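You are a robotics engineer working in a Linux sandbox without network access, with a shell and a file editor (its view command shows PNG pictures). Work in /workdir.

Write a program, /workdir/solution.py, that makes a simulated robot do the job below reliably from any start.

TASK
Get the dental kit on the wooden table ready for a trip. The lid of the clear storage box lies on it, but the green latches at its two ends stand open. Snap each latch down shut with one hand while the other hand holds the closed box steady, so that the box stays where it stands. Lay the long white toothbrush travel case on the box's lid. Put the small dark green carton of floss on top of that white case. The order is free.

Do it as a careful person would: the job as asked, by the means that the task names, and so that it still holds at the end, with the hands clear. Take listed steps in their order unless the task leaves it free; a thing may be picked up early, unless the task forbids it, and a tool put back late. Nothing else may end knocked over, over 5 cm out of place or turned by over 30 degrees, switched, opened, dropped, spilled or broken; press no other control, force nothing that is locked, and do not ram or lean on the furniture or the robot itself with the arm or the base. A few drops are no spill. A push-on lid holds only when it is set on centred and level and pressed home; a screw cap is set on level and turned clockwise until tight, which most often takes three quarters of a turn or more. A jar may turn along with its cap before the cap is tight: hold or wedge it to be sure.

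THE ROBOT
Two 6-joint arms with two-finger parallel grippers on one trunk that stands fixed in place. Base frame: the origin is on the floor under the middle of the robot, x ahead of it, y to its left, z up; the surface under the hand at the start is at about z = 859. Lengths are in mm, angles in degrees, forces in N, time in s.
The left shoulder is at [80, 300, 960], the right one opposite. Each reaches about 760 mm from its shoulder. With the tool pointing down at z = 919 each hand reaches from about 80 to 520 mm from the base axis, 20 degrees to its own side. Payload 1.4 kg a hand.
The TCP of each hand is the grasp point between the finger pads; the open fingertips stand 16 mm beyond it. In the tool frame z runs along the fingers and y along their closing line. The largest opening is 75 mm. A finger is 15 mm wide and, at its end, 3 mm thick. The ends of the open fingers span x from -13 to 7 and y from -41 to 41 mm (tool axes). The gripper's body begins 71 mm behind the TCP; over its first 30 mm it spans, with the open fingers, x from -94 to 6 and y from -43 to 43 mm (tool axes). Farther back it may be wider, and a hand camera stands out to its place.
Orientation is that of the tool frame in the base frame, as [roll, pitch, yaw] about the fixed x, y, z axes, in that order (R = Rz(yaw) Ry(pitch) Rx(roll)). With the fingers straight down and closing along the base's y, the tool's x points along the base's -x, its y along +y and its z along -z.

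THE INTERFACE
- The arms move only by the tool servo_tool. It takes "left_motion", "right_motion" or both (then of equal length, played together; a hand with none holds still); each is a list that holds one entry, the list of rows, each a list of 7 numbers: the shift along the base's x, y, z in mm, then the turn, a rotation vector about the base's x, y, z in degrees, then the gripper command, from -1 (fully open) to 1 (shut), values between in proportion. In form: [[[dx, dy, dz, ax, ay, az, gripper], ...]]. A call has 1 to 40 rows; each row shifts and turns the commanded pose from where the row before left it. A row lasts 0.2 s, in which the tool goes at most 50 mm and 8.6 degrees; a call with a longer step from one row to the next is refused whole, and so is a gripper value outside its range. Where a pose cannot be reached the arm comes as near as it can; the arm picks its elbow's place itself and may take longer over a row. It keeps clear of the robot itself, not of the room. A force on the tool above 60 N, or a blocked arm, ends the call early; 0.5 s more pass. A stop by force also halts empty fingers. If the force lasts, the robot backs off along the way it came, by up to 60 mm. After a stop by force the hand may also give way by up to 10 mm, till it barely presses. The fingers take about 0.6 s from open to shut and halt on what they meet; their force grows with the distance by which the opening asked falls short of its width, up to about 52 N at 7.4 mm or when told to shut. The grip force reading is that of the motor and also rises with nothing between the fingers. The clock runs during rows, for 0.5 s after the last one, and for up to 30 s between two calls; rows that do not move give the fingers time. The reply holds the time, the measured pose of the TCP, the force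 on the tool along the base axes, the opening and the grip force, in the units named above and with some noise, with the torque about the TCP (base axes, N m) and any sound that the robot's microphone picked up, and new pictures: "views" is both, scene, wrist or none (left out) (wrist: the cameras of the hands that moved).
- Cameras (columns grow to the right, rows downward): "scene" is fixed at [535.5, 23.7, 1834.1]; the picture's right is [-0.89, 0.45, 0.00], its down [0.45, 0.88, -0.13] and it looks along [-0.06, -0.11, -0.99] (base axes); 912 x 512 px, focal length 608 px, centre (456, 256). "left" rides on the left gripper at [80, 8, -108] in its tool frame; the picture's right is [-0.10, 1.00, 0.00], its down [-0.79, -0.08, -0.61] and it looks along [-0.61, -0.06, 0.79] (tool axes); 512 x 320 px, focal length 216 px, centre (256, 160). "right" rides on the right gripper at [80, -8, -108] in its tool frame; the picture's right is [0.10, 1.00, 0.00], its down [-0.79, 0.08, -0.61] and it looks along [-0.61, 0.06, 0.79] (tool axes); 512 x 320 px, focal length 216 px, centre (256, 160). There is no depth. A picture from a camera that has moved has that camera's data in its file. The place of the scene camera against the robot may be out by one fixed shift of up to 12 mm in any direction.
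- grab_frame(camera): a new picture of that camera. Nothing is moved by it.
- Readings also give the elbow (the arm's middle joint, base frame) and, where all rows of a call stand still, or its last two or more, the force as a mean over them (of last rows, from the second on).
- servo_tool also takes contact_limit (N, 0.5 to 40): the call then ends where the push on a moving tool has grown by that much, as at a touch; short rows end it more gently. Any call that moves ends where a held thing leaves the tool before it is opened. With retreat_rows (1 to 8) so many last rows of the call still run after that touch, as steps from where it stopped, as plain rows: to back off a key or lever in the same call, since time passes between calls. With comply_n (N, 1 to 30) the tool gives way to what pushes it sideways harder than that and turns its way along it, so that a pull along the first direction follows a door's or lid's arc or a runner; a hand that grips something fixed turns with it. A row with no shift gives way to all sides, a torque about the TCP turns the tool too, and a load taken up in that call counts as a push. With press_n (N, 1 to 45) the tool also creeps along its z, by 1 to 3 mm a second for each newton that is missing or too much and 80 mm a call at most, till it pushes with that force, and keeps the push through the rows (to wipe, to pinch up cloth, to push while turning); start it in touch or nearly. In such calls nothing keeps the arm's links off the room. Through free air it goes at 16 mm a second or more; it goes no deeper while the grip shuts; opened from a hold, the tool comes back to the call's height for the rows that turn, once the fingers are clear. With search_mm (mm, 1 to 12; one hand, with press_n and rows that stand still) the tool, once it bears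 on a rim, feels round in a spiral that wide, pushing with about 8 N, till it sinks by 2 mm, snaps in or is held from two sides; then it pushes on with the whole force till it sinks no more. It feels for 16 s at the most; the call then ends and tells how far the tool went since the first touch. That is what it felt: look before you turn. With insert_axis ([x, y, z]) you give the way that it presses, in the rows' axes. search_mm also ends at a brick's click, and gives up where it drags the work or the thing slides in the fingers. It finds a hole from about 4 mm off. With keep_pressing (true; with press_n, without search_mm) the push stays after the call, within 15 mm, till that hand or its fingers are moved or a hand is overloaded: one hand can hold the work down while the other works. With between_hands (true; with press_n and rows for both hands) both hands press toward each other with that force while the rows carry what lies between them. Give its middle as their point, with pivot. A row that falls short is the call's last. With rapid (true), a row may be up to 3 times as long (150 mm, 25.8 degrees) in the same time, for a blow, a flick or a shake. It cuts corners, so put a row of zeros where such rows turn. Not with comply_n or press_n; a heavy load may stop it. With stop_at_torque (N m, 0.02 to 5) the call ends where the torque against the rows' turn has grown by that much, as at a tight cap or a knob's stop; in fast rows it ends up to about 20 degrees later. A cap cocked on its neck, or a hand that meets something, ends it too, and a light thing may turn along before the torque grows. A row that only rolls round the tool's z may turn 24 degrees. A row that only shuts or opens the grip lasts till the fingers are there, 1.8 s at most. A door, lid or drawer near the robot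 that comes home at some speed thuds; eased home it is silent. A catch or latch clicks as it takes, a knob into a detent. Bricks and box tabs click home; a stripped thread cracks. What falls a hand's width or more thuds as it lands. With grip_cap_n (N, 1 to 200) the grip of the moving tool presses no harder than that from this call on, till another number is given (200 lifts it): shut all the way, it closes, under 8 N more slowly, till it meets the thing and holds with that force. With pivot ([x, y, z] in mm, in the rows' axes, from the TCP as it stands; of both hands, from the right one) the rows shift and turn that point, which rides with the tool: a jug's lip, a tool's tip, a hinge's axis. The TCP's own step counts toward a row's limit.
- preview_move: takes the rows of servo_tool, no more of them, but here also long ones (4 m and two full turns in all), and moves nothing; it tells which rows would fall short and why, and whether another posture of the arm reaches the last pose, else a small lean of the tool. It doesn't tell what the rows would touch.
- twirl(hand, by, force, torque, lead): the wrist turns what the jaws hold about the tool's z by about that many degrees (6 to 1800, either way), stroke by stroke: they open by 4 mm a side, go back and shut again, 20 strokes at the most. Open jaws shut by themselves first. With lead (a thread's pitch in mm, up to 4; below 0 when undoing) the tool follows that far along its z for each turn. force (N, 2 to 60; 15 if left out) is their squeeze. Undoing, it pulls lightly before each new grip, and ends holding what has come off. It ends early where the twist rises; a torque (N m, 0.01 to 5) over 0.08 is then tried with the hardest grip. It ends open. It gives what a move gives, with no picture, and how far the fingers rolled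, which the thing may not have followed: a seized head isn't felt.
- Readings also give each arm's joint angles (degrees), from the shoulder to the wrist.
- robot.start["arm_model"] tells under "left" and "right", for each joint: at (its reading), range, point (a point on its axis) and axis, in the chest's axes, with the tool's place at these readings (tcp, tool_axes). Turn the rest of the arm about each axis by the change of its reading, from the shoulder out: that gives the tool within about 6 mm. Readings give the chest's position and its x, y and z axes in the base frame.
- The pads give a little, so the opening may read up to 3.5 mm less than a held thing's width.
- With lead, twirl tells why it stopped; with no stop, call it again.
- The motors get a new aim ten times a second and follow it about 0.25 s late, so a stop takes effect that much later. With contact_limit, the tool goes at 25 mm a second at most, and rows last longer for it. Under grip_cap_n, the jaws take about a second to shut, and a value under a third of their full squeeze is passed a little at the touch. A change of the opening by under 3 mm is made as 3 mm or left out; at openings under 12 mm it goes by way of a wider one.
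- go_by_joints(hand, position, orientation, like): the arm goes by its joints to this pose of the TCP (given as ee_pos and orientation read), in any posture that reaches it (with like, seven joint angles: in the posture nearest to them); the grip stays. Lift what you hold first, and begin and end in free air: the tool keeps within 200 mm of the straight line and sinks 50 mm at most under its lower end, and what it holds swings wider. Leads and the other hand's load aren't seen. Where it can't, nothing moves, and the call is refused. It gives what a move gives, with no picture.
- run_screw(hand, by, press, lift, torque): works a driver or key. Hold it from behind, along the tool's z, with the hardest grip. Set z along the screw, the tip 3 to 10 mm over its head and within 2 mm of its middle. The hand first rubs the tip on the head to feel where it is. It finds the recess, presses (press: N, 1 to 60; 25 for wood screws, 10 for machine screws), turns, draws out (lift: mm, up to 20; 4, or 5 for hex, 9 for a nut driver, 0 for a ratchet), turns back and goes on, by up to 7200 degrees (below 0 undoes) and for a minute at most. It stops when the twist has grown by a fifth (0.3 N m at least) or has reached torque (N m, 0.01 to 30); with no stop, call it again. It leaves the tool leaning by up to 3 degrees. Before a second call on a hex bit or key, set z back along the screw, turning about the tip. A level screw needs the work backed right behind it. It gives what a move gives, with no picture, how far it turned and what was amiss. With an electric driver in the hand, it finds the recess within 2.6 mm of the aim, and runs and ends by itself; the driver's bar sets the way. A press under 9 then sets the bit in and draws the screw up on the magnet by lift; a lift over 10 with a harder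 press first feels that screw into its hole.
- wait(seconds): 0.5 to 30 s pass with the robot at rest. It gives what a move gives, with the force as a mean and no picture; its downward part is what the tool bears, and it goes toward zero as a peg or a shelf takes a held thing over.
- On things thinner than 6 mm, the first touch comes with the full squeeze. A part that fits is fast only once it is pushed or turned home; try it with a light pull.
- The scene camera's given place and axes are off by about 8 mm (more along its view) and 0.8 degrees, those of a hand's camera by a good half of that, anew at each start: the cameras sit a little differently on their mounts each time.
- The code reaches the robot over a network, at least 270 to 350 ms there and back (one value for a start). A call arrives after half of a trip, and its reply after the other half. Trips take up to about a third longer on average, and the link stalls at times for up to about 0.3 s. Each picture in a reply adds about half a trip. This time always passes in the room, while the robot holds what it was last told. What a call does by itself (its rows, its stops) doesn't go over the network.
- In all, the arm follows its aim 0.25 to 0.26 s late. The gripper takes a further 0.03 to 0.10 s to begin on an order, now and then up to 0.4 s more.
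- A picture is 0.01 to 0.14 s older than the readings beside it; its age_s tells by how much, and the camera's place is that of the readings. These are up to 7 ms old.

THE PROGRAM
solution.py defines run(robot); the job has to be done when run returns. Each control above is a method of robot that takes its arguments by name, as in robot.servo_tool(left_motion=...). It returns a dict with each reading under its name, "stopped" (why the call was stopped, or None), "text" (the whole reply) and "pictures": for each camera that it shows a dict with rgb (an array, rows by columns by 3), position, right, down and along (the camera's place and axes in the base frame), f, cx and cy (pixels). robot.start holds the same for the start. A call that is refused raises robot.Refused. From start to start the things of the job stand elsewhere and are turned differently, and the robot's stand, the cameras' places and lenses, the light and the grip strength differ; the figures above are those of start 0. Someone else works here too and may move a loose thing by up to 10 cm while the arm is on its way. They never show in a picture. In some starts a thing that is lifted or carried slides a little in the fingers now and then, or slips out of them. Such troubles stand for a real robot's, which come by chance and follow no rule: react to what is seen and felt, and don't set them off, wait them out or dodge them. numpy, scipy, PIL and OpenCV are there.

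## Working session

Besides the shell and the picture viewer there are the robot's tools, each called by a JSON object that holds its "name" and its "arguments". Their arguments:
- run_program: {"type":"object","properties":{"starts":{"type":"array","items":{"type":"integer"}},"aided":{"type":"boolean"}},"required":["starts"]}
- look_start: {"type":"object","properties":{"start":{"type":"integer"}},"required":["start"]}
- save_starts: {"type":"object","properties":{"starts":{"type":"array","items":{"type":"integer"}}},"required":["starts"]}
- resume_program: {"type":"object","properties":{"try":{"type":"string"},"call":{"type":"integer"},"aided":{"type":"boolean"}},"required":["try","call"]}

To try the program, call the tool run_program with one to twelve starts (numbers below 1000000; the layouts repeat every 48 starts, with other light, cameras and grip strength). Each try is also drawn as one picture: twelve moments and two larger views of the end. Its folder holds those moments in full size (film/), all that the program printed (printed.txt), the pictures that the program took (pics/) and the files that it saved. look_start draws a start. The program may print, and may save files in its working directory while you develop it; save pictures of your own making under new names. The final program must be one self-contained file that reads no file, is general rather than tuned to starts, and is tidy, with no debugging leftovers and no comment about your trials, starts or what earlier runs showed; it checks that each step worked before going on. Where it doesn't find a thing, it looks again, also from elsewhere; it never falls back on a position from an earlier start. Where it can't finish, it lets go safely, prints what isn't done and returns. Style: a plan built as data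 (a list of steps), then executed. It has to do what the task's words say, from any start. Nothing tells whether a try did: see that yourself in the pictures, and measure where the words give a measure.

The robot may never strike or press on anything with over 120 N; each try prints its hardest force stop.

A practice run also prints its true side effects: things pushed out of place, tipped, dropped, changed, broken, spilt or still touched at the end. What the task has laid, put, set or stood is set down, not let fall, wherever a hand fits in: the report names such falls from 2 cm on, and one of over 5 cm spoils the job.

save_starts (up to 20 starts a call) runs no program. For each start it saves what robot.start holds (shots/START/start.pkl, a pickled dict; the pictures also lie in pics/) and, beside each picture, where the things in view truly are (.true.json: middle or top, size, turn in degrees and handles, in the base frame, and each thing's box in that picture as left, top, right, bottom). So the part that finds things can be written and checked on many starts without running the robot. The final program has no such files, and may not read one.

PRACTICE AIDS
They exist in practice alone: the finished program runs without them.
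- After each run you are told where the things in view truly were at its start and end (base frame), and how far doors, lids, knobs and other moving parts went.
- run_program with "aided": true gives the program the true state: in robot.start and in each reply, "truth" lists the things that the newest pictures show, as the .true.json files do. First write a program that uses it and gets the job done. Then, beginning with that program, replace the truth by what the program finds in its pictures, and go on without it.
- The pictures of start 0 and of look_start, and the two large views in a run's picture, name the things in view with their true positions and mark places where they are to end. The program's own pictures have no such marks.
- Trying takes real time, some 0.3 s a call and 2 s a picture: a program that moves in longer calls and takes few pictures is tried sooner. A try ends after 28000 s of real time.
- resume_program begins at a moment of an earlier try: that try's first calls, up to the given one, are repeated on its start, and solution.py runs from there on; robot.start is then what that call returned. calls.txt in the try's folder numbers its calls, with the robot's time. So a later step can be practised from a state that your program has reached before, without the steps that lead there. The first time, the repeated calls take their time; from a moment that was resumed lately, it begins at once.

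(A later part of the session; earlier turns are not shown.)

```bash
cd /workdir; cat src/a_geom.py; cat src/d_job.py
```

```text
"""Get the dental kit ready: shut both latches, lay the case on the lid, put the floss on the case.

One Kalman filter holds the places and sizes of the things together with the errors of the cameras
and the joints; it is fed by the outlines seen in the pictures. Hand poses are chosen by a search
over reach and clearance. Forces are made by commanding the soft joints beyond where they stand.
Units: mm, degrees, N.
"""
from contextlib import suppress
from dataclasses import dataclass, field
from itertools import product, takewhile

import cv2
import numpy as np
from scipy.spatial.distance import cdist
from scipy.spatial.transform import Rotation

PLAN = [
    dict(step="survey", goal="find the things"),
    dict(step="shut_latch", goal="snap the first latch shut", args=("latch A",)),
    dict(step="shut_latch", goal="snap the second latch shut", args=("latch B",)),
    dict(step="put", goal="lay the toothbrush case on the lid", args=("case", "box")),
    dict(step="put", goal="put the floss on the case", args=("floss", "case")),
    dict(step="withdraw", goal="take the hands clear and check the result"),
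]
ATTEMPTS, PASSES = 4, 2                               # of a step in a row, and through the plan

X, Y, Z = np.eye(3)
DOWN = np.diag([-1.0, 1.0, -1.0])
HANDS = ("left", "right")
OTHER = dict(left="right", right="left")

# First guesses (width, length, height), which the pictures then correct.
SIZES = dict(box=(160, 262, 81), lozenges=(24, 49.5, 41.5), floss=(29, 44, 19.3),
             case=(50.5, 194, 33), tester=(62, 89, 22))
TABLE_HEIGHT = 859
RAISED = dict(case=("box",), floss=("box", "case"))   # what a thing may lie on, besides the table
LEEWAY = dict(box=(38, 30, 200), case=(0, 55, 200))   # for what is set on a thing: across, along, turn
CARRIED, FRAIL = ("case", "floss"), ("floss",)
GRIP_FORCE, PINCH_FORCE, NO_CAP = dict(case=16, floss=4), 4.5, 200
SPARE_OPENING = dict(case=26, floss=20)
DETENT_PUSHES = (4, 6, 9)                             # on an open latch, one after the other till it gives
# On a folded latch till it clicks: the force, and the share of the widest lead that it may take.
# The first one lasts; the robot itself ends the last one.
PUSHES = ((8, 0.65), (18, 1), (26, 1), (33, 1), (40, 1), (46, 1), (52, 1.35))
PUSH_DEPTHS = (20, 23)                                # below its hinge, for a level and for an upright finger
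LATCH_END = {"latch A": 1, "latch B": -1}
HINGE_INSET = (3.4, 4.0)                              # from the lid's end and from its top
LATCH_PLATE = ((-38.7, -2.5, 5), (38.7, 26.5, 8.5))   # of an open latch, from its hinge's middle

# Sections of a finger in the tool frame: z, back x, front x, thickness.
FINGER = np.array([(16, -4.8, 5.9, 2), (8, -9.9, 5.6, 3.8), (0, -16.3, 5.3, 5.6), (-8, -22.1, 5, 7),
                   (-17, -28.4, 4.8, 10.2), (-26, -34.9, 4.7, 14.2), (-36, -43, 4.6, 18.5),
                   (-46, -60, 4.5, 22.8), (-58, -90, 5, 24)])
PARKED = np.array([-27, -15, 106, 72, 90, 0.0])       # joint angles of an arm that is out of the way
LOOKOUTS = [(500, 220), (520, -220), (650, 150), (680, -150), (420, 60), (420, -60), (520, 380), (520, -400)]
STIFFNESS = np.array([80, 80, 80, 10, 10, 10])        # of the joints, N m per radian
WIDEST_LEAD = (265, 54, 29.2)                         # of a command: shift, turn, one joint; more counts as blocked


class Trouble(Exception):
    """A step has not worked."""


# ---------------------------------------------------------------- geometry

def norm(v):
    return np.linalg.norm(v, axis=-1)


def unit(v):
    return v / (norm(v)[..., None] + 1e-9)


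def over(value, limit=0):
    return np.maximum(value - limit, 0)


def ramp(value, zero, one):
    return np.clip((value - zero) / (one - zero), 0, 1)


def rot(axis, degrees):
    """Rotation matrices about one unit axis."""
    angle, cross = np.radians(degrees)[..., None, None], np.cross(np.eye(3), axis)
    return np.eye(3) + np.sin(angle) * cross + (1 - np.cos(angle)) * (cross @ cross)


def spin(vector):
    """Rotation matrices of rotation vectors."""
    return Rotation.from_rotvec(np.radians(vector)).as_matrix()


def heading(v):
    return np.degrees(np.arctan2(v[..., 1], v[..., 0]))


def apply(axes, v):
    return (axes @ v[..., None])[..., 0]


def placed(points, origin, axes):
    """Points given in a frame, in that frame's parent."""
    return origin[..., None, :] + points @ np.swapaxes(axes, -1, -2)


def corners(low, high):
    return np.array([[x, y, z] for x in (low[0], high[0]) for y in (low[1], high[1])
                     for z in (low[2], high[2])], float)


def rounded_bar():
    """The toothbrush case at unit size: a rounded section and chamfered ends."""
    angle = np.radians(np.arange(7.5, 360, 15))
    x, z = (np.sign(v) * abs(v) ** (2 / 3.5) for v in (np.cos(angle), np.sin(angle)))
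    return np.concatenate([np.c_[x * width, np.full(len(x), end * length), 0.5 + z * height] for end in (1, -1)
                           for width, length, height in ((0.5, 0.487, 0.5), (0.45, 0.5, 0.42))])


BRICK = corners((-0.5, -0.5, 0), (0.5, 0.5, 1))
BAR = rounded_bar()


def block_distance(points, block):
    """Signed distance of points from a block, given as (middle of its foot, axes, size)."""
    origin, axes, size = block
    beyond = abs((points - origin) @ axes - Z * size / 2) - size / 2
    return norm(over(beyond)) + np.minimum(beyond.max(-1), 0)


def fingertip(finger):
    """In the tool frame: the tip of the shut fingers (0) or of one of the open ones (1, -1)."""
    return np.array([0.5, 38.5 * finger, 14])


def hand_balls(opening):
    """Groups of balls (x, y, z, radius) in the tool frame: two fingers, body, camera."""
    z, back, front, thick = FINGER.T
    radius = thick / 2
    fingers = [np.concatenate([np.c_[x, side * (opening / 2 + radius), z - 1, radius]
                               for x in (back + radius, front - radius)]) for side in (1, -1)]
    reach = max(opening / 2 + 12, 30)
    body = [(x, y, -76, 20) for x in (-8, -44, -80) for y in (-reach, 0, reach)] + [(-44, 0, -125, 38)]
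    camera = [(15, 0, -122, 18), (50, 0, -122, 18), (88, 0, -119, 29)]
    return fingers + [np.array(body, float), np.array(camera, float)]


def minimise(cost, centre, spread, count=1500, rounds=8):
    """Random search that breeds the best rows of parameters; returns the best row and its cost."""
    rng = np.random.default_rng(0)
    centre, spread = np.array(centre, float), np.array(spread, float)
    rows = np.vstack([centre, centre + spread * rng.uniform(-1, 1, (count, len(centre)))])
    costs = cost(rows)
    for k in range(rounds):
        best = np.argsort(costs)[:max(2, count // 60 >> k)]
        new = rows[rng.choice(best, count // 4)]
        new = new + rng.normal(size=new.shape) * spread * 0.2 * 0.68 ** k
        new = np.clip(new, centre - spread, centre + spread)
        rows, costs = np.vstack([rows[best], new]), np.r_[costs[best], cost(new)]
    return rows[costs.argmin()], costs.min()


class Arm:
    """Kinematics of one arm; all methods take stacks of joint angles or poses."""
    SHOULDER, UPPER, FOREARM, DROP = 20, 264, np.array([245, 0, 60.0]), 74
    TOOL = np.array([44, 0, 166.3])

    def __init__(self, hand, start):
        model = start["arm_model"][hand]
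        points = np.array(model["point"]) + start["chest position"]
        self.side = 1 if hand == "right" else -1
        self.base = np.r_[points[0, :2], points[1, 2]]
        self.low, self.high = np.delete(model["range"], 2, 0).T
        self.straight = np.degrees(np.arctan2(self.FOREARM[2], self.FOREARM[0]))
        self.low[2] = self.straight + 8

    def chain(self, q):
        """Shoulder, elbow, wrist joint, wrist centre and tool axes."""
        swing = rot(Z, self.side * q[..., 0])
        upper, fore, wrist = (swing @ rot(Y, q[..., 1:2 + k].sum(-1) - 90 * k) for k in range(3))
        shoulder = self.base + swing @ X * self.SHOULDER
        elbow = shoulder + upper @ Z * self.UPPER
        joint = elbow + fore @ self.FOREARM
        axes = wrist @ rot(X, self.side * (90 - q[..., 4])) @ rot(Z, -self.side * q[..., 5]) @ DOWN
        return shoulder, elbow, joint, joint - wrist @ Z * self.DROP, axes

    def pose(self, q):
        *_, centre, axes = self.chain(q)
        return centre + axes @ self.TOOL, axes

    def solve(self, tcp, axes):
        """Joint angles of a pose; beyond reach the elbow's angle goes on falling below its limit."""
        centre = tcp - axes @ self.TOOL - self.base
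        swing = heading(centre)
        wrist = rot(Z, -swing) @ axes @ DOWN
        pitch = np.arctan2(wrist[..., 0, 2], wrist[..., 2, 2])
        lean, roll = np.arcsin(np.clip(wrist[..., 1, 2], -1, 1)), np.arctan2(wrist[..., 1, 0], wrist[..., 1, 1])
        out = norm(centre[..., :2]) + self.DROP * np.sin(pitch) - self.SHOULDER
        up = centre[..., 2] + self.DROP * np.cos(pitch)
        upper, fore = self.UPPER, norm(self.FOREARM)
        cosine = (out ** 2 + up ** 2 - upper ** 2 - fore ** 2) / (2 * upper * fore)
        bend = np.arccos(np.clip(cosine, -1, 1)) - 2 * over(cosine, 1)
        lift = np.arctan2(out, up) - np.arctan2(fore * np.sin(bend), upper + fore * np.cos(bend))
        lift, bend, pitch, lean, roll = np.degrees(np.broadcast_arrays(lift, bend, pitch, lean, roll))
        bend = bend + self.straight
        return np.stack([self.side * swing, lift, bend, pitch - lift - bend + 180,
                         90 + self.side * lean, -self.side * roll], -1)

    def within_reach(self, q):
        """Joint angles that come as near as may be to those of a pose beyond reach."""
        return q + over(self.low[2] - 2 - q[..., 2:3]) * [0, -0.5, 1, -0.5, 0, 0]

    def pushing(self, q, tip, force):
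        """The command under which a fingertip that is held at q pushes with this force."""
        tcp, axes = self.pose(q[..., None, :] + np.vstack([np.zeros(6), 0.01 * np.eye(6)]))
        tip = tcp + axes @ tip
        torque = (tip[..., 1:, :] - tip[..., :1, :]) @ force / np.radians(0.01) / 1000
        return q + np.degrees(torque / STIFFNESS)

    def wind_up(self, q, tip, force):
        """The share of the widest allowed lead that this push takes."""
        command = self.pushing(q, tip, force)
        (tcp, axes), (aim, aim_axes) = self.pose(q), self.pose(command)
        turn = np.degrees(np.arccos(np.clip(((axes * aim_axes).sum((-1, -2)) - 1) / 2, -1, 1)))
        return (np.stack([norm(aim - tcp), turn, abs(command - q).max(-1)], -1) / WIDEST_LEAD).max(-1)

    def balls(self, q, hand):
        """Centres and radii of the hand's balls, followed by those along the arm."""
        shoulder, elbow, joint, centre, axes = self.chain(q)
        across = rot(Z, self.side * q[..., 0]) @ Y
        motor, arch = 64 * np.cross(across, unit(joint - centre)), 20 * np.cross(unit(joint - elbow), across)
        links = [centre, centre + motor, joint + 0.8 * motor, joint, *np.linspace(joint, elbow, 5)[1:4] + arch,
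                 elbow, (elbow + shoulder) / 2]
        tool = placed(hand[:, :3], centre + axes @ self.TOOL, axes)
        return np.concatenate([tool, np.stack(links, -2)], -2), np.r_[hand[:, 3], 44, 40, 36, 46, 40, 42, 52, 55, 45]


# ---------------------------------------------------------------- the job

class Job:
    """The steps of the plan. Each checks its own result and raises Trouble if that is not right."""

    def __init__(self, robot):
        self.body = Body(robot)
        self.world = self.body.world
        self.planner = Planner(self.world)
        self.troubles = Trouble, robot.Refused
        self.done, self.unseen, self.taken_at = set(), set(SIZES), {}
        self.lookouts = iter(LOOKOUTS * ATTEMPTS)
        self.deeper, self.slant = dict.fromkeys(LATCH_END, 0), dict.fromkeys(LATCH_END, 0)    # learnt from pushes that fail

    def travel(self, hand, goal, step=35):
        body = self.body
        body.follow(hand, self.planner.route(hand, body.true(hand), goal, body.openings[hand],
                                             body.true(OTHER[hand]))[1:], step)

    def shift(self, hand, goal, within=None):
        """Move a hand a short way to a place, turning it only as far as its reach needs."""
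        arm, start = self.body.arms[hand], self.body.true(hand)
        tcp, axes = arm.pose(start)

        def cost(q):
            there, turned = arm.pose(q)
            return (norm(there - goal) / 2) ** 2 + 100 * ((turned - axes) ** 2).sum((1, 2)) + self.planner.strain(hand, q)

        end = minimise(cost, start, np.full(6, 2 + norm(goal - tcp) / 3), 1500, 12)[0]
        self.body.follow(hand, np.linspace(start, end, 4)[1:], 18, within)

    def rise(self, hand, height):
        """Lift a hand while drawing it back along its fingers."""
        tcp, axes = self.world.tool(hand, self.body.joints)
        self.shift(hand, tcp + height * unit(Z - axes[:, 2]))

    def parked(self, hand):
        return norm(self.body.joints[hand] - PARKED) < 5

    def park(self, *hands):
        for hand in hands:
            if not self.parked(hand):
                self.travel(hand, PARKED + self.world.joint_error(hand))

    def look(self, hand, name, may_be_hidden=False):
        """Take a picture in which a thing must be found, where it was or anywhere else."""
        shot = self.body.shoot(hand)
        seen = self.world.observe(shot, [name])[name]
        if not (seen or (seen is None and may_be_hidden) or self.world.find(name, shot)):
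            raise Trouble(f"the {name} is not seen where it was")

    def view(self, hand, points, distance, seen_from=()):
        self.travel(hand, self.planner.view(hand, points, self.body.true(OTHER[hand]), distance, seen_from))
        return self.body.shoot(hand)

    def search(self, *needed):
        """See all things with the scene camera; for a needed one that it misses, look over the table with the hands."""
        def take_in(shot):
            seen = self.world.observe(shot, self.unseen)
            from_below = sorted(self.unseen, key=lambda name: (len(RAISED.get(name, ())), name))
            self.unseen -= {name for name in from_below if seen.get(name) or self.world.find(name, shot)}

        self.park(*HANDS)
        self.unseen = set(SIZES)
        take_in(self.body.shoot("scene"))
        while self.unseen.intersection(needed):
            spot = next(self.lookouts, None)
            if not spot:
                raise Trouble(f"the {min(self.unseen.intersection(needed))} is nowhere to be seen")
            hand = "left" if spot[1] > 0 else "right"
            self.park(OTHER[hand])
            take_in(self.view(hand, [*spot, self.world.top("table")] + BRICK * [200, 200, 0], 330))

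    def need(self, *names):
        if self.unseen.intersection(names):
            self.search(*names)

    def survey(self):
        """Find the things, and show them to each hand from two sides, which measures that arm's errors too."""
        world = self.world
        for hand in HANDS:
            if not self.parked(hand):
                self.rise(hand, 130)
        self.search("box", *CARRIED)
        for hand, arm in self.body.arms.items():
            name = min(CARRIED, key=lambda name: norm(world.block(name)[0] - arm.base))
            latch = min(LATCH_END, key=lambda latch: norm(world.hinge(latch)[0] - arm.base))
            points = np.vstack([placed(BRICK * size, origin, axes)
                                for origin, axes, size in (world.block(name), world.plate(latch, 90))])
            eyes = []
            for _ in range(4):
                shot = self.view(hand, points, 270, eyes)
                seen = world.observe(shot, [name])
                eyes.append(world.camera(shot)[0])
                for other in SIZES:
                    if other not in seen or (other == name and not seen[name]):
                        world.find(other, shot)
                if len(eyes) > 1 and seen["box"]:
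                    break
            self.park(hand)

    def stroke(self, way, *end):
        return self.planner.latch_stroke(way.pusher, way.latch, way.finger, way.push, *end)

    def hold_box(self, way):
        """Bring the pusher over the latch and set the holder down on the lid."""
        body, world, planner = self.body, self.world, self.planner
        if planner.arm_gap(way.pusher, self.stroke(way), body.true(way.holder)).min() < 50:
            self.park(way.holder)
        body.fingers(way.pusher, 75 * abs(way.finger), grip_cap_n=NO_CAP)
        body.fingers(way.holder, 0, grip_cap_n=NO_CAP)
        self.travel(way.pusher, self.stroke(way)[0])
        seen = [world.observe(body.shoot(way.pusher), ["box"])["box"]]
        self.travel(way.holder, planner.lid_touch(way.holder, way.latch, way.hold)[0])
        for hand in (way.holder, way.pusher):
            if hand == way.pusher:
                body.follow(hand, self.stroke(way)[1], 12)
            seen.append(world.observe(body.shoot(hand))["box"])
            if False in seen[-2:] and True not in seen[-2:]:
                raise Trouble("the box is not seen where it was")
        body.follow(way.holder, planner.lid_touch(way.holder, way.latch, way.hold)[1:], 10)
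        for force in (7, 16):
            body.drive(body.pressing(way.holder, 0, -force * Z), 10)

    def start_latch(self, way):
        """Take the open latch down out of its detent, bearing on it harder if it holds the fingertip up."""
        body, arm = self.body, self.body.arms[way.pusher]
        _, above, touch, past = self.stroke(way)[:4]
        body.follow(way.pusher, above, 12, within=4)
        body.follow(way.pusher, [touch, past], 5)
        for force in (*DETENT_PUSHES, None):
            if body.place(way.pusher)[2] < arm.pose(past)[0][2] + 9:
                return
            if force:
                body.drive(body.pressing(way.pusher, way.finger, -force * Z), 8, rest=1, and_back=True)
        raise Trouble("the latch does not fold")

    def fold_latch(self, way):
        """Fold the latch on till the fingertip lies against it, anew if that is too near the hinge."""
        body, arm = self.body, self.body.arms[way.pusher]
        depth = np.interp(-leaning(way.push)[2, 2], (0, 1), PUSH_DEPTHS) + self.deeper[way.latch]
        height = arm.pose(self.stroke(way, depth)[-1])[0][2]
        depth -= over(arm.pose(self.stroke(way)[3])[0][2] - body.place(way.pusher)[2])
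        for count in range(3):
            if count:
                body.follow(way.pusher, self.stroke(way)[3], 8)
            body.follow(way.pusher, self.stroke(way, depth, 2)[4:], 3)
            too_high = body.place(way.pusher)[2] - height
            if too_high < 3 or body.clicked:
                return
            depth += min(too_high - 1, 5)

    def snap_latch(self, way):
        """Lean on the folded latch and give it ever harder pushes till it clicks; the holder pushes against that."""
        body, axes = self.body, self.world.hinge(way.latch)[1]
        shut = body.arms[way.pusher].pose(self.stroke(way)[-1])[0]
        places = []
        for strength, utmost in PUSHES:
            push, hold = latch_forces(axes[:, 1], strength, self.slant[way.latch])
            try:
                body.drive(body.pressing(way.pusher, way.finger, push, utmost)
                           | body.pressing(way.holder, 0, hold, min(utmost, 0.94)), 15, rest=3, and_back=bool(places))
            except Trouble:
                if not body.clicked:
                    raise
            if body.clicked:
                return
            places.append(np.array([body.place(way.pusher), body.place(way.holder)]) @ axes)
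            (aside, _, up), crept = places[-1] - places[0]
            if norm(crept[:2]) > 3 + 1.5 * len(places):
                self.slant[way.latch] -= 0.12 * axes[:, :2] @ unit(crept[:2])
                raise Trouble("the hold on the box slips")
            if up > 6 or abs(aside) > 20:
                self.deeper[way.latch] += 3
                raise Trouble("the finger slides off the latch")
            if len(places) == len(PUSHES) - 1:
                self.deeper[way.latch] += -4 if (shut - body.place(way.pusher)) @ axes[:, 1] > 6 else 3
        raise Trouble("the latch has not clicked")

    def leave_latch(self, way):
        """Ease off with both hands; take the pusher out and up, farther out if the latch catches it; let the box go."""
        body, outward = self.body, self.world.hinge(way.latch)[1][:, 1]
        body.drive(body.pressing(way.pusher, way.finger, 0 * Z) | body.pressing(way.holder, 0, -16 * Z), 20)
        touch = body.arms[way.pusher].pose(self.stroke(way)[-1])[0]
        for room in (12 if way.latch in self.done else 22, 30, 42):
            self.shift(way.pusher, touch + room * outward, within=4)
            self.shift(way.pusher, touch + room * outward + 60 * Z)
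            if body.place(way.pusher)[2] > touch[2] + 42:
                break
        body.follow(way.holder, self.planner.lid_touch(way.holder, way.latch, way.hold)[::-1], 15)
        self.world.doubt("box", (2, 2, 0, 0, 0, 1))

    def shut_latch(self, latch):
        """One hand holds the box by its lid while the other folds the latch down and pushes till it clicks."""
        world = self.world
        if latch in self.done:
            return
        self.need("box")
        way = self.planner.latching(latch)
        self.hold_box(way)
        try:
            self.start_latch(way)
            self.fold_latch(way)
            if not self.body.clicked:
                self.snap_latch(way)
            self.done.add(latch)
        finally:
            world.assume(world.at[latch], *((0, 2) if latch in self.done else (30, 30)))
            self.leave_latch(way)

    def lies_on(self, name, target):
        """Whether a thing is believed to lie well inside the top of another."""
        origin, axes, size = self.world.block(target)
        offset = abs((self.world.block(name)[0] - origin) @ axes)[:2]
        return self.world.things[name].support == target and bool((offset < size[:2] * [0.3, 0.38]).all())

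    def check_held(self, hand, name):
        origin, axes, size = self.world.block(name)
        if not (self.body.holds(hand) and -7 < self.body.openings[hand] - size[abs(axes[1]).argmax()] < 5):
            raise Trouble(f"the {name} is not squarely between the fingers")

    def reach_for(self, name, target):
        """Bring open fingers round a thing in a way that suits its target, looking on the way.
        Returns the hand, or None if the thing has been moved meanwhile."""
        body, world, planner = self.body, self.world, self.planner
        origin, axes, size = world.block(name)
        ways = [(hand, quarter) for hand, arm in body.arms.items() for quarter in range(4)
                if size[1 - quarter % 2] < 60 and arm.side * origin[1] < 120]
        (cost, row), hand, quarter = min(((planner.transfer(hand, name, target, quarter), hand, quarter)
                                          for hand, quarter in ways), key=lambda way: way[0][0])
        if cost > 1000:
            raise Trouble(f"the {name} cannot be reached")
        grip, opening = planner.grip(name, quarter, row)
        self.park(OTHER[hand])
        body.fingers(hand, opening, grip_cap_n=NO_CAP)
        self.travel(hand, planner.taking(hand, name, grip)[0])
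        for stage in range(3):
            if stage:
                body.follow(hand, planner.taking(hand, name, grip)[1:stage + 1], 10, within=2)
            self.look(hand, name, may_be_hidden=stage == 2)
            place, turn, shape = world.block(name)
            if norm(place - origin) > 8 or norm(np.cross(turn[0], axes[0])) > 0.1 or abs(shape[2] - size[2]) > 4:
                if stage:
                    self.rise(hand, 50)
                return None
            origin = place
        return hand

    def pick(self, name, target):
        """Take a thing and lift it; returns the hand."""
        body, world = self.body, self.world
        hand = next(filter(None, (self.reach_for(name, target) for _ in range(4))), None)
        if not hand:
            raise Trouble(f"the {name} does not stay in one place")
        _, axes, size = world.block(name)
        square = abs(world.tool(hand, body.joints)[1][:, 1] @ axes)
        if name in FRAIL and square.max() > np.cos(np.radians(4)):
            body.pinch(hand, size[square.argmax()])
        else:       # this grip follows a thing that is taken askew and settles later
            body.fingers(hand, 0, grip_cap_n=GRIP_FORCE[name])
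        self.taken_at[hand] = body.true(hand), world.things[name].support
        world.hold(name, hand, body.joints)
        self.check_held(hand, name)
        self.rise(hand, 40)
        self.check_held(hand, name)
        return hand

    def release(self, hand, name, support):
        """Open the fingers from a thing that stands on its support, and draw the hand back."""
        body, world = self.body, self.world
        origin, axes, _ = world.block(name, None, body.joints)
        world.lay(name, support, origin, heading(axes[:, 1]) - 90, 4)
        body.fingers(hand, body.openings[hand] + 22)
        self.rise(hand, 60)

    def put(self, name, target):
        """Carry a thing over its target, lower it there and let go."""
        body, world, planner = self.body, self.world, self.planner
        self.need(name, target)
        if name in self.done and self.lies_on(name, target):
            return
        if target != "box" and not self.lies_on(target, "box"):
            raise Trouble(f"the {target} is not in its place")
        hand = self.pick(name, target)

        def above(*heights):
            return planner.lowering(hand, name, target, row, heights)

        shot = body.shoot("scene")
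        if world.observe(shot, [target])[target] is False:
            world.find(target, shot)
        row = planner.setting(hand, name, target)
        self.travel(hand, above(35)[0], 22)
        self.check_held(hand, name)
        world.observe(body.shoot(hand), [name])
        body.follow(hand, above(12), 6, within=2)
        world.observe(body.shoot(hand), [name])
        self.check_held(hand, name)
        body.follow(hand, above(10, -3), 4)
        self.check_held(hand, name)
        self.release(hand, name, target)
        self.done.add(name)
        self.search(name, target)
        if not self.lies_on(name, target):
            raise Trouble(f"the {name} does not lie well on the {target}")

    def withdraw(self):
        """With the hands parked, see once more that everything is as asked."""
        self.search("box", *CARRIED)
        self.park(*HANDS)
        self.world.find("box", self.body.shoot("scene"))
        for entry in PLAN:
            args = entry.get("args")
            if entry["step"] == "put" and not self.lies_on(*args):
                raise Trouble("the {} is not on the {}".format(*args))
            if entry["step"] == "shut_latch" and self.world.get(*args)[0] > 35:
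                self.done.discard(*args)
                raise Trouble("a latch stands open")

    def make_safe(self):
        """After trouble: stop pressing, put back what is still held, and take the hands away."""
        body, world = self.body, self.world
        body.drive({hand: [body.joints[hand]] for hand in HANDS}, 15, rest=4)
        for hand, arm in body.arms.items():
            name = next((name for name, thing in world.things.items() if thing.support == hand), None)
            if name:
                grasp, support = self.taken_at[hand]
                tcp, axes = arm.pose(grasp)
                if body.holds(hand) and norm(arm.pose(body.true(hand))[0] - tcp) > 8:
                    self.travel(hand, arm.solve(tcp + 15 * (Z - axes[:, 2]), axes), 20)
                    body.follow(hand, grasp, 5)
                self.release(hand, name, support)
            elif not self.parked(hand):
                self.rise(hand, 60)
        self.park(*HANDS)

    def attempt(self, step, *args):
        """Try a step a few times, making safe and looking afresh in between; returns what stood in its way."""
        for count in range(ATTEMPTS):
            self.planner.wariness = min(15 * count, 30)
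            try:
                return step(*args)
            except self.troubles as trouble:
                last, self.unseen = trouble, set(SIZES)
            for _ in range(ATTEMPTS):
                with suppress(*self.troubles):
                    self.make_safe()
                    break
        return last


def run(robot):
    job = Job(robot)
    for _ in range(PASSES):
        troubles = {entry["goal"]: job.attempt(getattr(job, entry["step"]), *entry.get("args", ())) for entry in PLAN}
        if not any(troubles.values()):
            return
    for goal, trouble in troubles.items():
        if trouble:
            print(f"Not done: {goal} ({trouble})")
```

```bash
cd /workdir; cat src/c_motion.py
```

```text
# ---------------------------------------------------------------- choosing poses

ROUGH_HAND = np.array([(0, 0, 4, 14), (-12, 0, -22, 28), (-22, 0, -66, 40), (-68, 36, -66, 34), (-68, -36, -66, 34),
                       (-44, 0, -122, 38), (40, 0, -122, 20), (88, 0, -119, 28)], float)
ELBOW_ROOM = np.r_[np.zeros(len(ROUGH_HAND) + 4), 10, 20, 30, 30, 20]   # which the robot keeps free of the other arm
TRUNK = np.array([20.0, 0, 700]), np.eye(3), np.array([240.0, 900, 220])
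FIRM_PUSH = 32                         # the push on a latch that poses are chosen for
TIP_HALF = np.array([5.3, 1.5, 2])     # half the size of a fingertip
PICK_BACKOFF = (90, 35, 0)      # along the fingers: the far look, the near look, the grasp


def leaning(rows):
    """Tool axes from rows of (lean about x, lean about y, roll)."""
    return spin(rows[..., :3] * [1, 1, 0]) @ rot(Z, rows[..., 2]) @ DOWN


def latch_forces(outward, push, slant=0):
    """The pushing and the holding hand's forces. The holder bears down hard, so that neither its own tip
    nor the box slides, and shares the push with the table."""
    hold, against = min(20 + 1.4 * push, 48), np.interp(push, (7, 30, 50), (0, 18, 27))
    return -push * (outward + 0.2 * Z), against * outward + np.sqrt(hold ** 2 - against ** 2) * (slant - Z)


@dataclass
class Latching:
    """How the hands share the work on a latch."""
    latch: str
    pusher: str
    holder: str
    finger: int                 # 0 for both together, 1 or -1 for one of the open ones
    push: np.ndarray            # the pusher's leaning and its shift along the hinge
    hold: np.ndarray            # the holder's leaning and its place from the hinge


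class Planner:
    """Chooses true joint angles that reach a goal with room to spare."""

    def __init__(self, world):
        self.world, self.arms = world, world.arms
        self.wariness = 0       # further room between the arms

    def strain(self, hand, q, margin=8):
        """Cost of coming near the joints' limits."""
        arm, reading = self.arms[hand], q - self.world.joint_error(hand)
        left = np.minimum(reading - arm.low, arm.high - reading)
        return (0.1 * over(margin - left) ** 2 + 20 * over(-left)).sum(-1)

    def gaps(self, hand, q, balls, but=()):
        """The arm's distance from the table, from the robot's trunk and from each thing."""
        centres, radii = self.arms[hand].balls(q, balls)
        distances = [centres[..., 2] - self.world.top("table")]
        distances += [block_distance(centres, block) for block in (TRUNK, *self.world.obstacles(but).values())]
        return np.stack([(distance - radii).min(-1) for distance in distances], -1)

    def arm_gap(self, hand, q, other_q):
        own, own_radii = self.arms[hand].balls(q, ROUGH_HAND)
        other, radii = self.arms[OTHER[hand]].balls(other_q, ROUGH_HAND)
        between = cdist(own.reshape(-1, 3), other.reshape(-1, 3)) - np.resize(radii + ELBOW_ROOM, other.size // 3)
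        return (between.min(-1).reshape(own.shape[:-1]) - own_radii - ELBOW_ROOM).min(-1) - self.wariness

    def crowding(self, hand, q, balls, but=()):
        """Cost of a working pose near the table or near things; the fingertips may go nearer than the rest."""
        tips = balls[:, 2] > -20
        near, rest = self.gaps(hand, q, balls[tips], but), self.gaps(hand, q, balls[~tips], but)
        return (over(9 - near[..., 1:]) ** 2).sum(-1) + 0.5 * (over(12 - rest) ** 2).sum(-1)

    def load(self, hand, opening):
        """The balls of a hand together with points over what it holds."""
        balls = hand_balls(opening)
        for name, thing in self.world.things.items():
            if thing.support == hand:
                origin, axes, size = self.world.block(name)
                points = np.vstack([BRICK * size * [1, share, 1] for share in (0.15, 0.45, 0.75, 1)])
                balls.append(np.c_[placed(points, origin, axes), np.zeros(len(points))])
        return np.vstack(balls)

    def route(self, hand, start, goal, opening, other_q):
        """A smooth path of joint angles that keeps away from the things and from the other arm."""
        arm, balls = self.arms[hand], self.load(hand, opening)
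        way, error = np.linspace(0, 1, 15)[:, None], self.world.joint_error(hand)
        line = start + (arm.within_reach(goal - error) + error - start) * way ** 2 * (3 - 2 * way)

        def paths(rows):
            return line + 3 * way * (1 - way) * ((1 - way) * rows[..., None, :6] + way * rows[..., None, 6:])

        def gaps(q):
            return np.concatenate([self.gaps(hand, q, balls), self.arm_gap(hand, q, other_q)[..., None]], -1)

        def cost(rows):
            q = paths(rows)
            length = norm(np.diff(arm.pose(q)[0], axis=-2)) + 2 * norm(np.diff(q, axis=-2))
            return (over(wanted - gaps(q)) ** 2).sum((-1, -2)) + self.strain(hand, q).sum(-1) + 0.5 * length.sum(-1)

        free, tcp = gaps(line), arm.pose(line)[0]
        wanted = np.minimum(32, np.minimum(*(free[k] + 0.35 * norm(tcp - tcp[k])[:, None] for k in (0, -1))))
        if (free > wanted - 3).all():
            return line
        path = paths(minimise(cost, np.zeros(12), np.tile([25, 35, 35, 35, 25, 25], 2), 240, 10)[0])
        if (gaps(path) < np.minimum(free[[0, -1]].min(0), 5) - 4).any():
            raise Trouble(f"no free way for the {hand} hand")
        return path

    def view(self, hand, points, other_q, distance, seen_from=()):
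        """A pose from which the hand's camera has these points in view, away from earlier viewpoints."""
        arm, (mount, mount_axes) = self.arms[hand], self.world.mounts[hand]

        def cost(q):
            tcp, axes = arm.pose(q)
            eye = tcp + axes @ mount
            local = (points - eye[:, None]) @ axes @ mount_axes
            across, down = np.degrees([abs(np.arctan2(local[..., 0], local[..., 2])),
                                       np.arctan2(local[..., 1], local[..., 2])])
            hidden = over(across, 42) + over(abs(down), 30) + over(np.minimum(down + 9, 34 - across + 0.4 * down))
            sight = eye - points.mean(0)
            return ((hidden ** 2).mean(-1) + ((norm(sight) - distance) / 20) ** 2 + 40 * (1 - unit(sight)[:, 2])
                    + sum(over(160 - norm(eye - earlier)) ** 2 / 300 for earlier in seen_from) + self.strain(hand, q, 12)
                    + (over(65 - self.gaps(hand, q, self.load(hand, 75))) ** 2).sum(-1)
                    + over(60 - self.arm_gap(hand, q, other_q)) ** 2 + 15 * (1 + axes[:, 2, 2]) + (q[:, 5] / 50) ** 2)

        return minimise(cost, [20, 15, 85, 30, 90, 0], [45, 50, 55, 52, 45, 100])[0]

    def latch_stroke(self, hand, latch, finger, rows, depth=20, overshoot=0):
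        """Joint angles that take a fingertip from above an open latch round with it till it is down.
        rows: leaning and shift along the hinge."""
        origin, axes = self.world.hinge(latch)
        tool = leaning(rows)[..., None, :, :]
        way = np.array([(0, 16, 30), (0, 16, 30), (0, 17, 10), (0, 16.5, -6), (0, 14, 3 - depth),
                        (0, LATCH_PLATE[1][2] - overshoot, -depth)])
        tips = origin + (way + rows[..., None, 3:] * X) @ axes.T
        tips[..., :1, :] += 22 * (Z - tool[..., 2])
        corner = fingertip(finger) - TIP_HALF * np.tanh(4 * axes[:, 1] @ tool)
        return self.arms[hand].solve(tips - apply(tool, corner), tool)

    def lid_touch(self, hand, latch, rows):
        """Joint angles that bring the shut fingertips down on the lid; rows: leaning and place from the hinge."""
        origin, axes = self.world.hinge(latch)
        tool = leaning(rows)[..., None, :, :]
        tips = origin + rows[..., None, 3:] @ axes.T[:2] + np.outer(np.array([40, 18, 0]) + HINGE_INSET[1] + 3, Z)
        return self.arms[hand].solve(tips - tool @ fingertip(0), tool)

    def touch_cost(self, hand, latch, finger, q, force):
        """Cost of strokes q that end with a fingertip, and nothing else, pushing on the box."""
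        arm, balls, tip = self.arms[hand], np.vstack(hand_balls(75 * abs(finger))), fingertip(finger)
        tcp, tool = arm.pose(q[:, -1])
        centres = placed(balls[:, :3], tcp, tool)
        origin, axes, size = self.world.block("box")
        tub, lid = (origin, axes, size - 10 * Y), (origin + (size[2] - 11) * Z, axes, np.r_[size[:2] + [10, 0], 11])
        from_box = np.minimum(block_distance(centres, tub), block_distance(centres, lid)) - balls[:, 3]
        from_latch = block_distance(centres, self.world.plate(latch, 0)) - balls[:, 3]
        higher = centres[..., 2] - (tcp + tool @ tip)[:, 2:]
        too_near = np.maximum(np.minimum(0.12 * norm(balls[:, :3] - tip) - 1, 10) - from_box,
                              np.minimum(0.2 * higher - 0.5, 10) - from_latch)
        return (self.strain(hand, q).max(-1) + 0.2 * self.strain(hand, arm.pushing(q[:, -1], tip, force), 3)
                + 100 * over(arm.wind_up(q[:, -1], tip, force), 0.7) ** 2
                + 3 * over(too_near).max(-1) ** 2 + 15 * (1 + tool[:, 2, 2])
                + self.crowding(hand, q[:, -1], balls, ("box", latch)))

    def latch_push(self, hand, latch, finger, other_q):
        """The best way for this finger to push a latch, leaving room for the other arm: cost and row."""
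        force = latch_forces(self.world.hinge(latch)[1][:, 1], FIRM_PUSH)[0]

        def cost(rows):
            q = self.latch_stroke(hand, latch, finger, rows)
            return (self.touch_cost(hand, latch, finger, q, force) + (rows[:, 3] / 12) ** 2 + 5 * abs(finger)
                    + 0.15 * over(50 - self.arm_gap(hand, q[:, ::5], other_q)).max(-1))

        return minimise(cost, np.zeros(4), [85, 85, 180, 24], 3000, 10)[::-1]

    def box_hold(self, hand, latch, line, other_q, other_aim):
        """The best way to hold the box against a push at this place along the hinge: cost and row.
        The other arm goes through other_q and is commanded as far as other_aim."""
        force = latch_forces(self.world.hinge(latch)[1][:, 1], FIRM_PUSH)[1]

        def cost(rows):
            q = self.lid_touch(hand, latch, rows)
            aim, up = self.arms[hand].pushing(q[:, -1], fingertip(0), force), leaning(rows)[:, 2]
            return (self.touch_cost(hand, latch, 0, q, force) + 0.02 * over(20 - self.arm_gap(hand, aim, other_aim)) ** 2
                    + 0.3 * over(30 - self.arm_gap(hand, q[:, ::2], other_q)).max(-1) ** 2
                    + 1000 * (over(abs(up[:, 1]), 0.4) ** 2 + over(-up[:, 0], 0.1) ** 2)    # both pads' ends are to bear
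                    + ((rows[:, 3] - line) / 12) ** 2 + ((rows[:, 4] + 165) / 30) ** 2)

        return minimise(cost, [0, 0, 0, 0, -155], [65, 65, 180, 50, 65], 3000)[::-1]

    def latching(self, latch):
        """The best way to share a latch between the hands."""
        force, ways = latch_forces(self.world.hinge(latch)[1][:, 1], FIRM_PUSH)[0], []
        for pusher, holder in OTHER.items():
            unhindered = self.lid_touch(holder, latch, self.box_hold(holder, latch, 0, PARKED, PARKED)[1])[-1]
            (cost, push), finger = min(((self.latch_push(pusher, latch, finger, unhindered), finger)
                                        for finger in (0, 1, -1)), key=lambda way: way[0][0])
            stroke = self.latch_stroke(pusher, latch, finger, push)
            aim = self.arms[pusher].pushing(stroke[-1], fingertip(finger), force)
            hold_cost, hold = self.box_hold(holder, latch, push[3], stroke[[0, 2, -1]], aim)
            ways.append((cost + 0.5 * hold_cost, Latching(latch, pusher, holder, finger, push, hold)))
        return min(ways, key=lambda way: way[0])[1]

    def setting_down(self, hand, target, grip, rows, heights, tilt=0):
        """Joint angles that hold a thing at these heights over a target, its far side tilted up by so much.
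        grip: the thing's foot and axes in the tool frame; rows: (across, along, turn) on the target."""
        origin, axes, size = self.world.block(target)
        tool = rot(Z, heading(axes[:, 0]) + rows[..., 2]) @ np.swapaxes(grip[1], -1, -2)
        tool = rot(unit(np.cross(origin - self.arms[hand].base, Z)), tilt) @ tool
        tcp = origin + rows[..., :2] @ axes.T[:2] + size[2] * Z - apply(tool, grip[0])
        return self.arms[hand].solve(tcp[..., None, :] + np.outer(heights, Z), tool[..., None, :, :])

    def setting_cost(self, hand, name, target, grip, rows, balls):
        q = self.setting_down(hand, target, grip, rows, (30, 0))
        cost = self.strain(hand, q).max(-1) + self.crowding(hand, q[:, 1], balls[balls[:, 2] < -20], (name,))
        askew = abs((rows[:, 2] + 90) % 180 - 90)
        if target != "box":
            return cost + (askew / 25) ** 2 + (rows[:, 1] / 15) ** 2
        origin, axes, _ = self.world.block(target)
        from_other = norm((origin + rows[:, :2] @ axes.T[:2] - self.arms[OTHER[hand]].base)[:, :2])
        return (cost + (askew / 12) ** 2 + (rows[:, 0] / 10) ** 2 + (rows[:, 1] / 10) ** 2
                + (over(from_other, 540) / 20) ** 2)

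    def setting(self, hand, name, target):
        """The best row for setting down what the hand holds."""
        origin, axes, size = self.world.block(name)
        balls = np.vstack(hand_balls(min(abs(axes[1]) @ size + 20, 75)))
        return minimise(lambda rows: self.setting_cost(hand, name, target, (origin, axes), rows, balls),
                        [0, 0, 0], LEEWAY[target], 1000)[0]

    def lowering(self, hand, name, target, row, heights):
        """Joint angles that hold what is in the hand over its target, as level as the arm's reach allows."""
        tilts = np.arange(0, 12, 0.5)
        ways = self.setting_down(hand, target, self.world.block(name), row, heights, tilts)
        return ways[np.argmin(self.strain(hand, ways).max(-1) + tilts ** 2 / 2)]

    def grip(self, name, quarter, rows):
        """A thing's foot and axes in the tool frame, and the opening that goes round it.
        rows: (tilt about the closing line, roll and turn against the thing, shift along the gripped faces)."""
        size = self.world.block(name)[2]
        tool = rot(Z, 90 * quarter + rows[..., 2]) @ rot(X, rows[..., 1]) @ rot(Y, rows[..., 0]) @ DOWN
        opening = min(size[1 - quarter % 2] + SPARE_OPENING[name], 75)
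        height = 4.5 + 5.5 * abs(tool[..., 2, 0]) + over(opening / 2 * abs(tool[..., 2, 1]), 2.5)
        middle = rows[..., 3:4] * rot(Z, 90 * quarter)[:, 0] + size[2] / 2 * Z
        tip = middle + tool[..., 2] * ((height - size[2] / 2) / tool[..., 2, 2])[..., None]
        axes = np.swapaxes(tool, -1, -2)
        return (FINGER[0, 0] * Z - apply(axes, tip), axes), opening

    def taking(self, hand, name, grip):
        """Joint angles that approach a thing and end with it at this place in the tool frame."""
        origin, axes, _ = self.world.block(name)
        tool = (axes @ np.swapaxes(grip[1], -1, -2))[..., None, :, :]
        return self.arms[hand].solve(origin - apply(tool, grip[0][..., None, :] + np.outer(PICK_BACKOFF, Z)), tool)

    def transfer(self, hand, name, target, quarter):
        """The best grasp from one side that also lets the hand set the thing on its target: cost and row."""
        length = self.world.block(name)[2][quarter % 2]

        def cost(rows):
            grip, opening = self.grip(name, quarter, rows)
            balls, q = np.vstack(hand_balls(opening)), self.taking(hand, name, grip)
            return (self.strain(hand, q).max(-1) + self.crowding(hand, q[:, 1:], balls, (name,)).max(-1)
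                    + self.crowding(hand, q[:, 2], balls[balls[:, 2] < -70])
                    + self.setting_cost(hand, name, target, grip, rows[:, 4:], balls)
                    + ((rows[:, :4] / [18, 2, 3, length / 16]) ** 2).sum(-1) + opening / 2.5)

        def best(skew, handicap):
            row, least = minimise(cost, np.zeros(7), [55, skew, skew, 0.3 * length, *LEEWAY[target]], 2400, 10)
            return least + handicap, row

        return min(best(0, 0), best(20, 25), key=lambda way: way[0]) if name in FRAIL else best(20, 0)


# ---------------------------------------------------------------- moving

class Body:
    """Drives the arms by joint angles; keeps the newest readings, and whether the last move made a click."""
    FRICTION = np.array([0.17, 0.73, 0.45, 0.32, 0.3, 0.24])    # degrees by which a moving joint trails

    def __init__(self, robot):
        self.robot, self.clicked = robot, False
        self.arms = {hand: Arm(hand, robot.start) for hand in HANDS}
        shots = self.read(robot.start)
        self.world = World(self.arms, shots)
        for hand in HANDS:
            self.world.observe(shots[hand])
        self.command, self.adrift = dict(self.joints), set()
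        self.aim = dict.fromkeys(HANDS, 75)
        self.lead = {hand: np.zeros(6) for hand in HANDS}

    def read(self, reply):
        self.joints = {hand: np.delete(np.array(reply[hand + "_joint angles"], float), 2) for hand in HANDS}
        self.openings = {hand: reply[hand + "_gripper_width"] for hand in HANDS}
        self.squeezes = {hand: reply[hand + "_grasp_force"] for hand in HANDS}
        self.clicked |= any(line.startswith("heard") and "click" in line for line in reply["text"].splitlines())
        return {camera: Shot(camera, picture, self.joints, self.openings)
                for camera, picture in (reply.get("pictures") or {}).items()}

    def true(self, hand):
        return self.joints[hand] + self.world.joint_error(hand)

    def place(self, hand):
        return self.arms[hand].pose(self.true(hand))[0]

    def holds(self, hand):
        return self.openings[hand] > 8 and self.squeezes[hand] > 1.2

    def anchor(self, hand):
        """Rows are relative, so after a stop the commanded pose has to be made known again."""
        tcp, axes = self.arms[hand].pose(self.command[hand])
        try:
            reply = self.robot.go_by_joints(hand=hand, position=tcp.tolist(), like=np.insert(self.command[hand], 2, 0).tolist(),
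                                            orientation=Rotation.from_matrix(axes).as_euler("xyz", degrees=True).tolist())
        except self.robot.Refused:
            return
        self.read(reply)
        if reply["stopped"]:
            self.command[hand] = self.joints[hand]
        else:
            self.adrift.remove(hand)

    def drive(self, commands, step=30, rest=0, and_back=False, **options):
        """Send the hands through lists of commanded joint angles, by at most step mm a row, and rest for some rows."""
        for hand in sorted(self.adrift):
            self.anchor(hand)
        self.clicked = False
        paths = {hand: np.vstack([self.command[hand], np.clip(path, self.arms[hand].low - [0, 0, 4, 0, 0, 0] + 0.5,
                                                              self.arms[hand].high - 0.5)])
                 for hand, path in commands.items()}

        def rows(hand, q):
            tcp, axes = self.arms[hand].pose(q)
            turns = Rotation.from_matrix(axes[1:] @ np.swapaxes(axes[:-1], 1, 2)).as_rotvec()
            return np.c_[np.diff(tcp, axis=0), np.degrees(turns), np.full(len(turns), 1 - self.aim[hand] / 37.5)]

        def along(path, marks):
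            return np.stack([np.interp(marks, np.arange(len(path)), column) for column in path.T], -1)

        count = len(next(iter(paths.values())))
        marks = np.linspace(0, count - 1, 20 * count - 19)
        fine = np.array([rows(hand, along(path, marks)) for hand, path in paths.items()])
        need = np.maximum(norm(fine[..., :3]) / step, norm(fine[..., 3:6]) / min(7.5, step / 2)).max(0)
        run = np.r_[0, np.cumsum(need + 1e-9)]
        marks = np.interp(np.linspace(0, run[-1], int(run[-1]) + 2), run, marks)
        marks = np.r_[marks, [marks[-1]] * rest, marks[-2::-1] if and_back else []]
        for first in range(0, len(marks) - 1, 40):
            pieces = {hand: along(path, marks[first:first + 41]) for hand, path in paths.items()}
            reply = self.robot.servo_tool(**{hand + "_motion": [rows(hand, q).tolist()] for hand, q in pieces.items()},
                                          **options)
            shots = self.read(reply)
            if reply["stopped"] or "out of reach" in reply["text"]:
                self.command.update({hand: self.joints[hand] for hand in paths})
                self.adrift.update(paths)
                raise Trouble(f"a move ended early ({reply['stopped'] or 'out of reach'})")
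            self.command.update({hand: q[-1] for hand, q in pieces.items()})
        return shots

    def follow(self, hand, path, step=30, within=None):
        """Move through true joint angles, then correct till within so many mm."""
        arm, correction = self.arms[hand], 0
        path = arm.within_reach(np.atleast_2d(path) - self.world.joint_error(hand))
        for _ in range(3):
            commands, last = [], self.joints[hand]
            for q in path:
                moving = abs(q - last) > 0.08
                self.lead[hand] = lead = np.where(moving, np.sign(q - last) * self.FRICTION, self.lead[hand])
                commands += ([] if commands else [last + lead]) + [q + lead + correction]
                last = np.where(moving, q, last)
            self.drive({hand: commands}, step, rest=1)
            if within is None or norm(arm.pose(path[-1])[0] - arm.pose(self.joints[hand])[0]) < within:
                return
            path, correction = path[-1:], correction + 0.5 * (path[-1] - self.joints[hand])

    def pressing(self, hand, finger, force, utmost=0.65):
        """The command under which a fingertip pushes on what it touches, within this share of the widest lead."""
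        arm, q, tip = self.arms[hand], self.joints[hand], fingertip(finger)
        return {hand: [arm.pushing(q, tip, force / max(1, arm.wind_up(q, tip, force) / utmost))]}

    def fingers(self, hand, opening, **options):
        self.aim[hand] = min(opening, 75)
        self.drive({hand: [self.command[hand]]}, rest=3, **options)

    def pinch(self, hand, width):
        """Close the fingers to a little under a frail thing's width, so that they just hold it.
        They are exact only in moves of several whole millimetres."""
        for opening in (width - 1.7, width - 3.5):
            self.fingers(hand, self.openings[hand] - round(self.openings[hand] - opening) + 0.1)
            if self.squeezes[hand] > PINCH_FORCE:
                return
            self.fingers(hand, width + 8)

    def shoot(self, camera):
        hand = camera if camera in HANDS else HANDS[0]
        return self.drive({hand: [self.command[hand]]}, views="wrist" if camera in HANDS else "scene")[camera]
```

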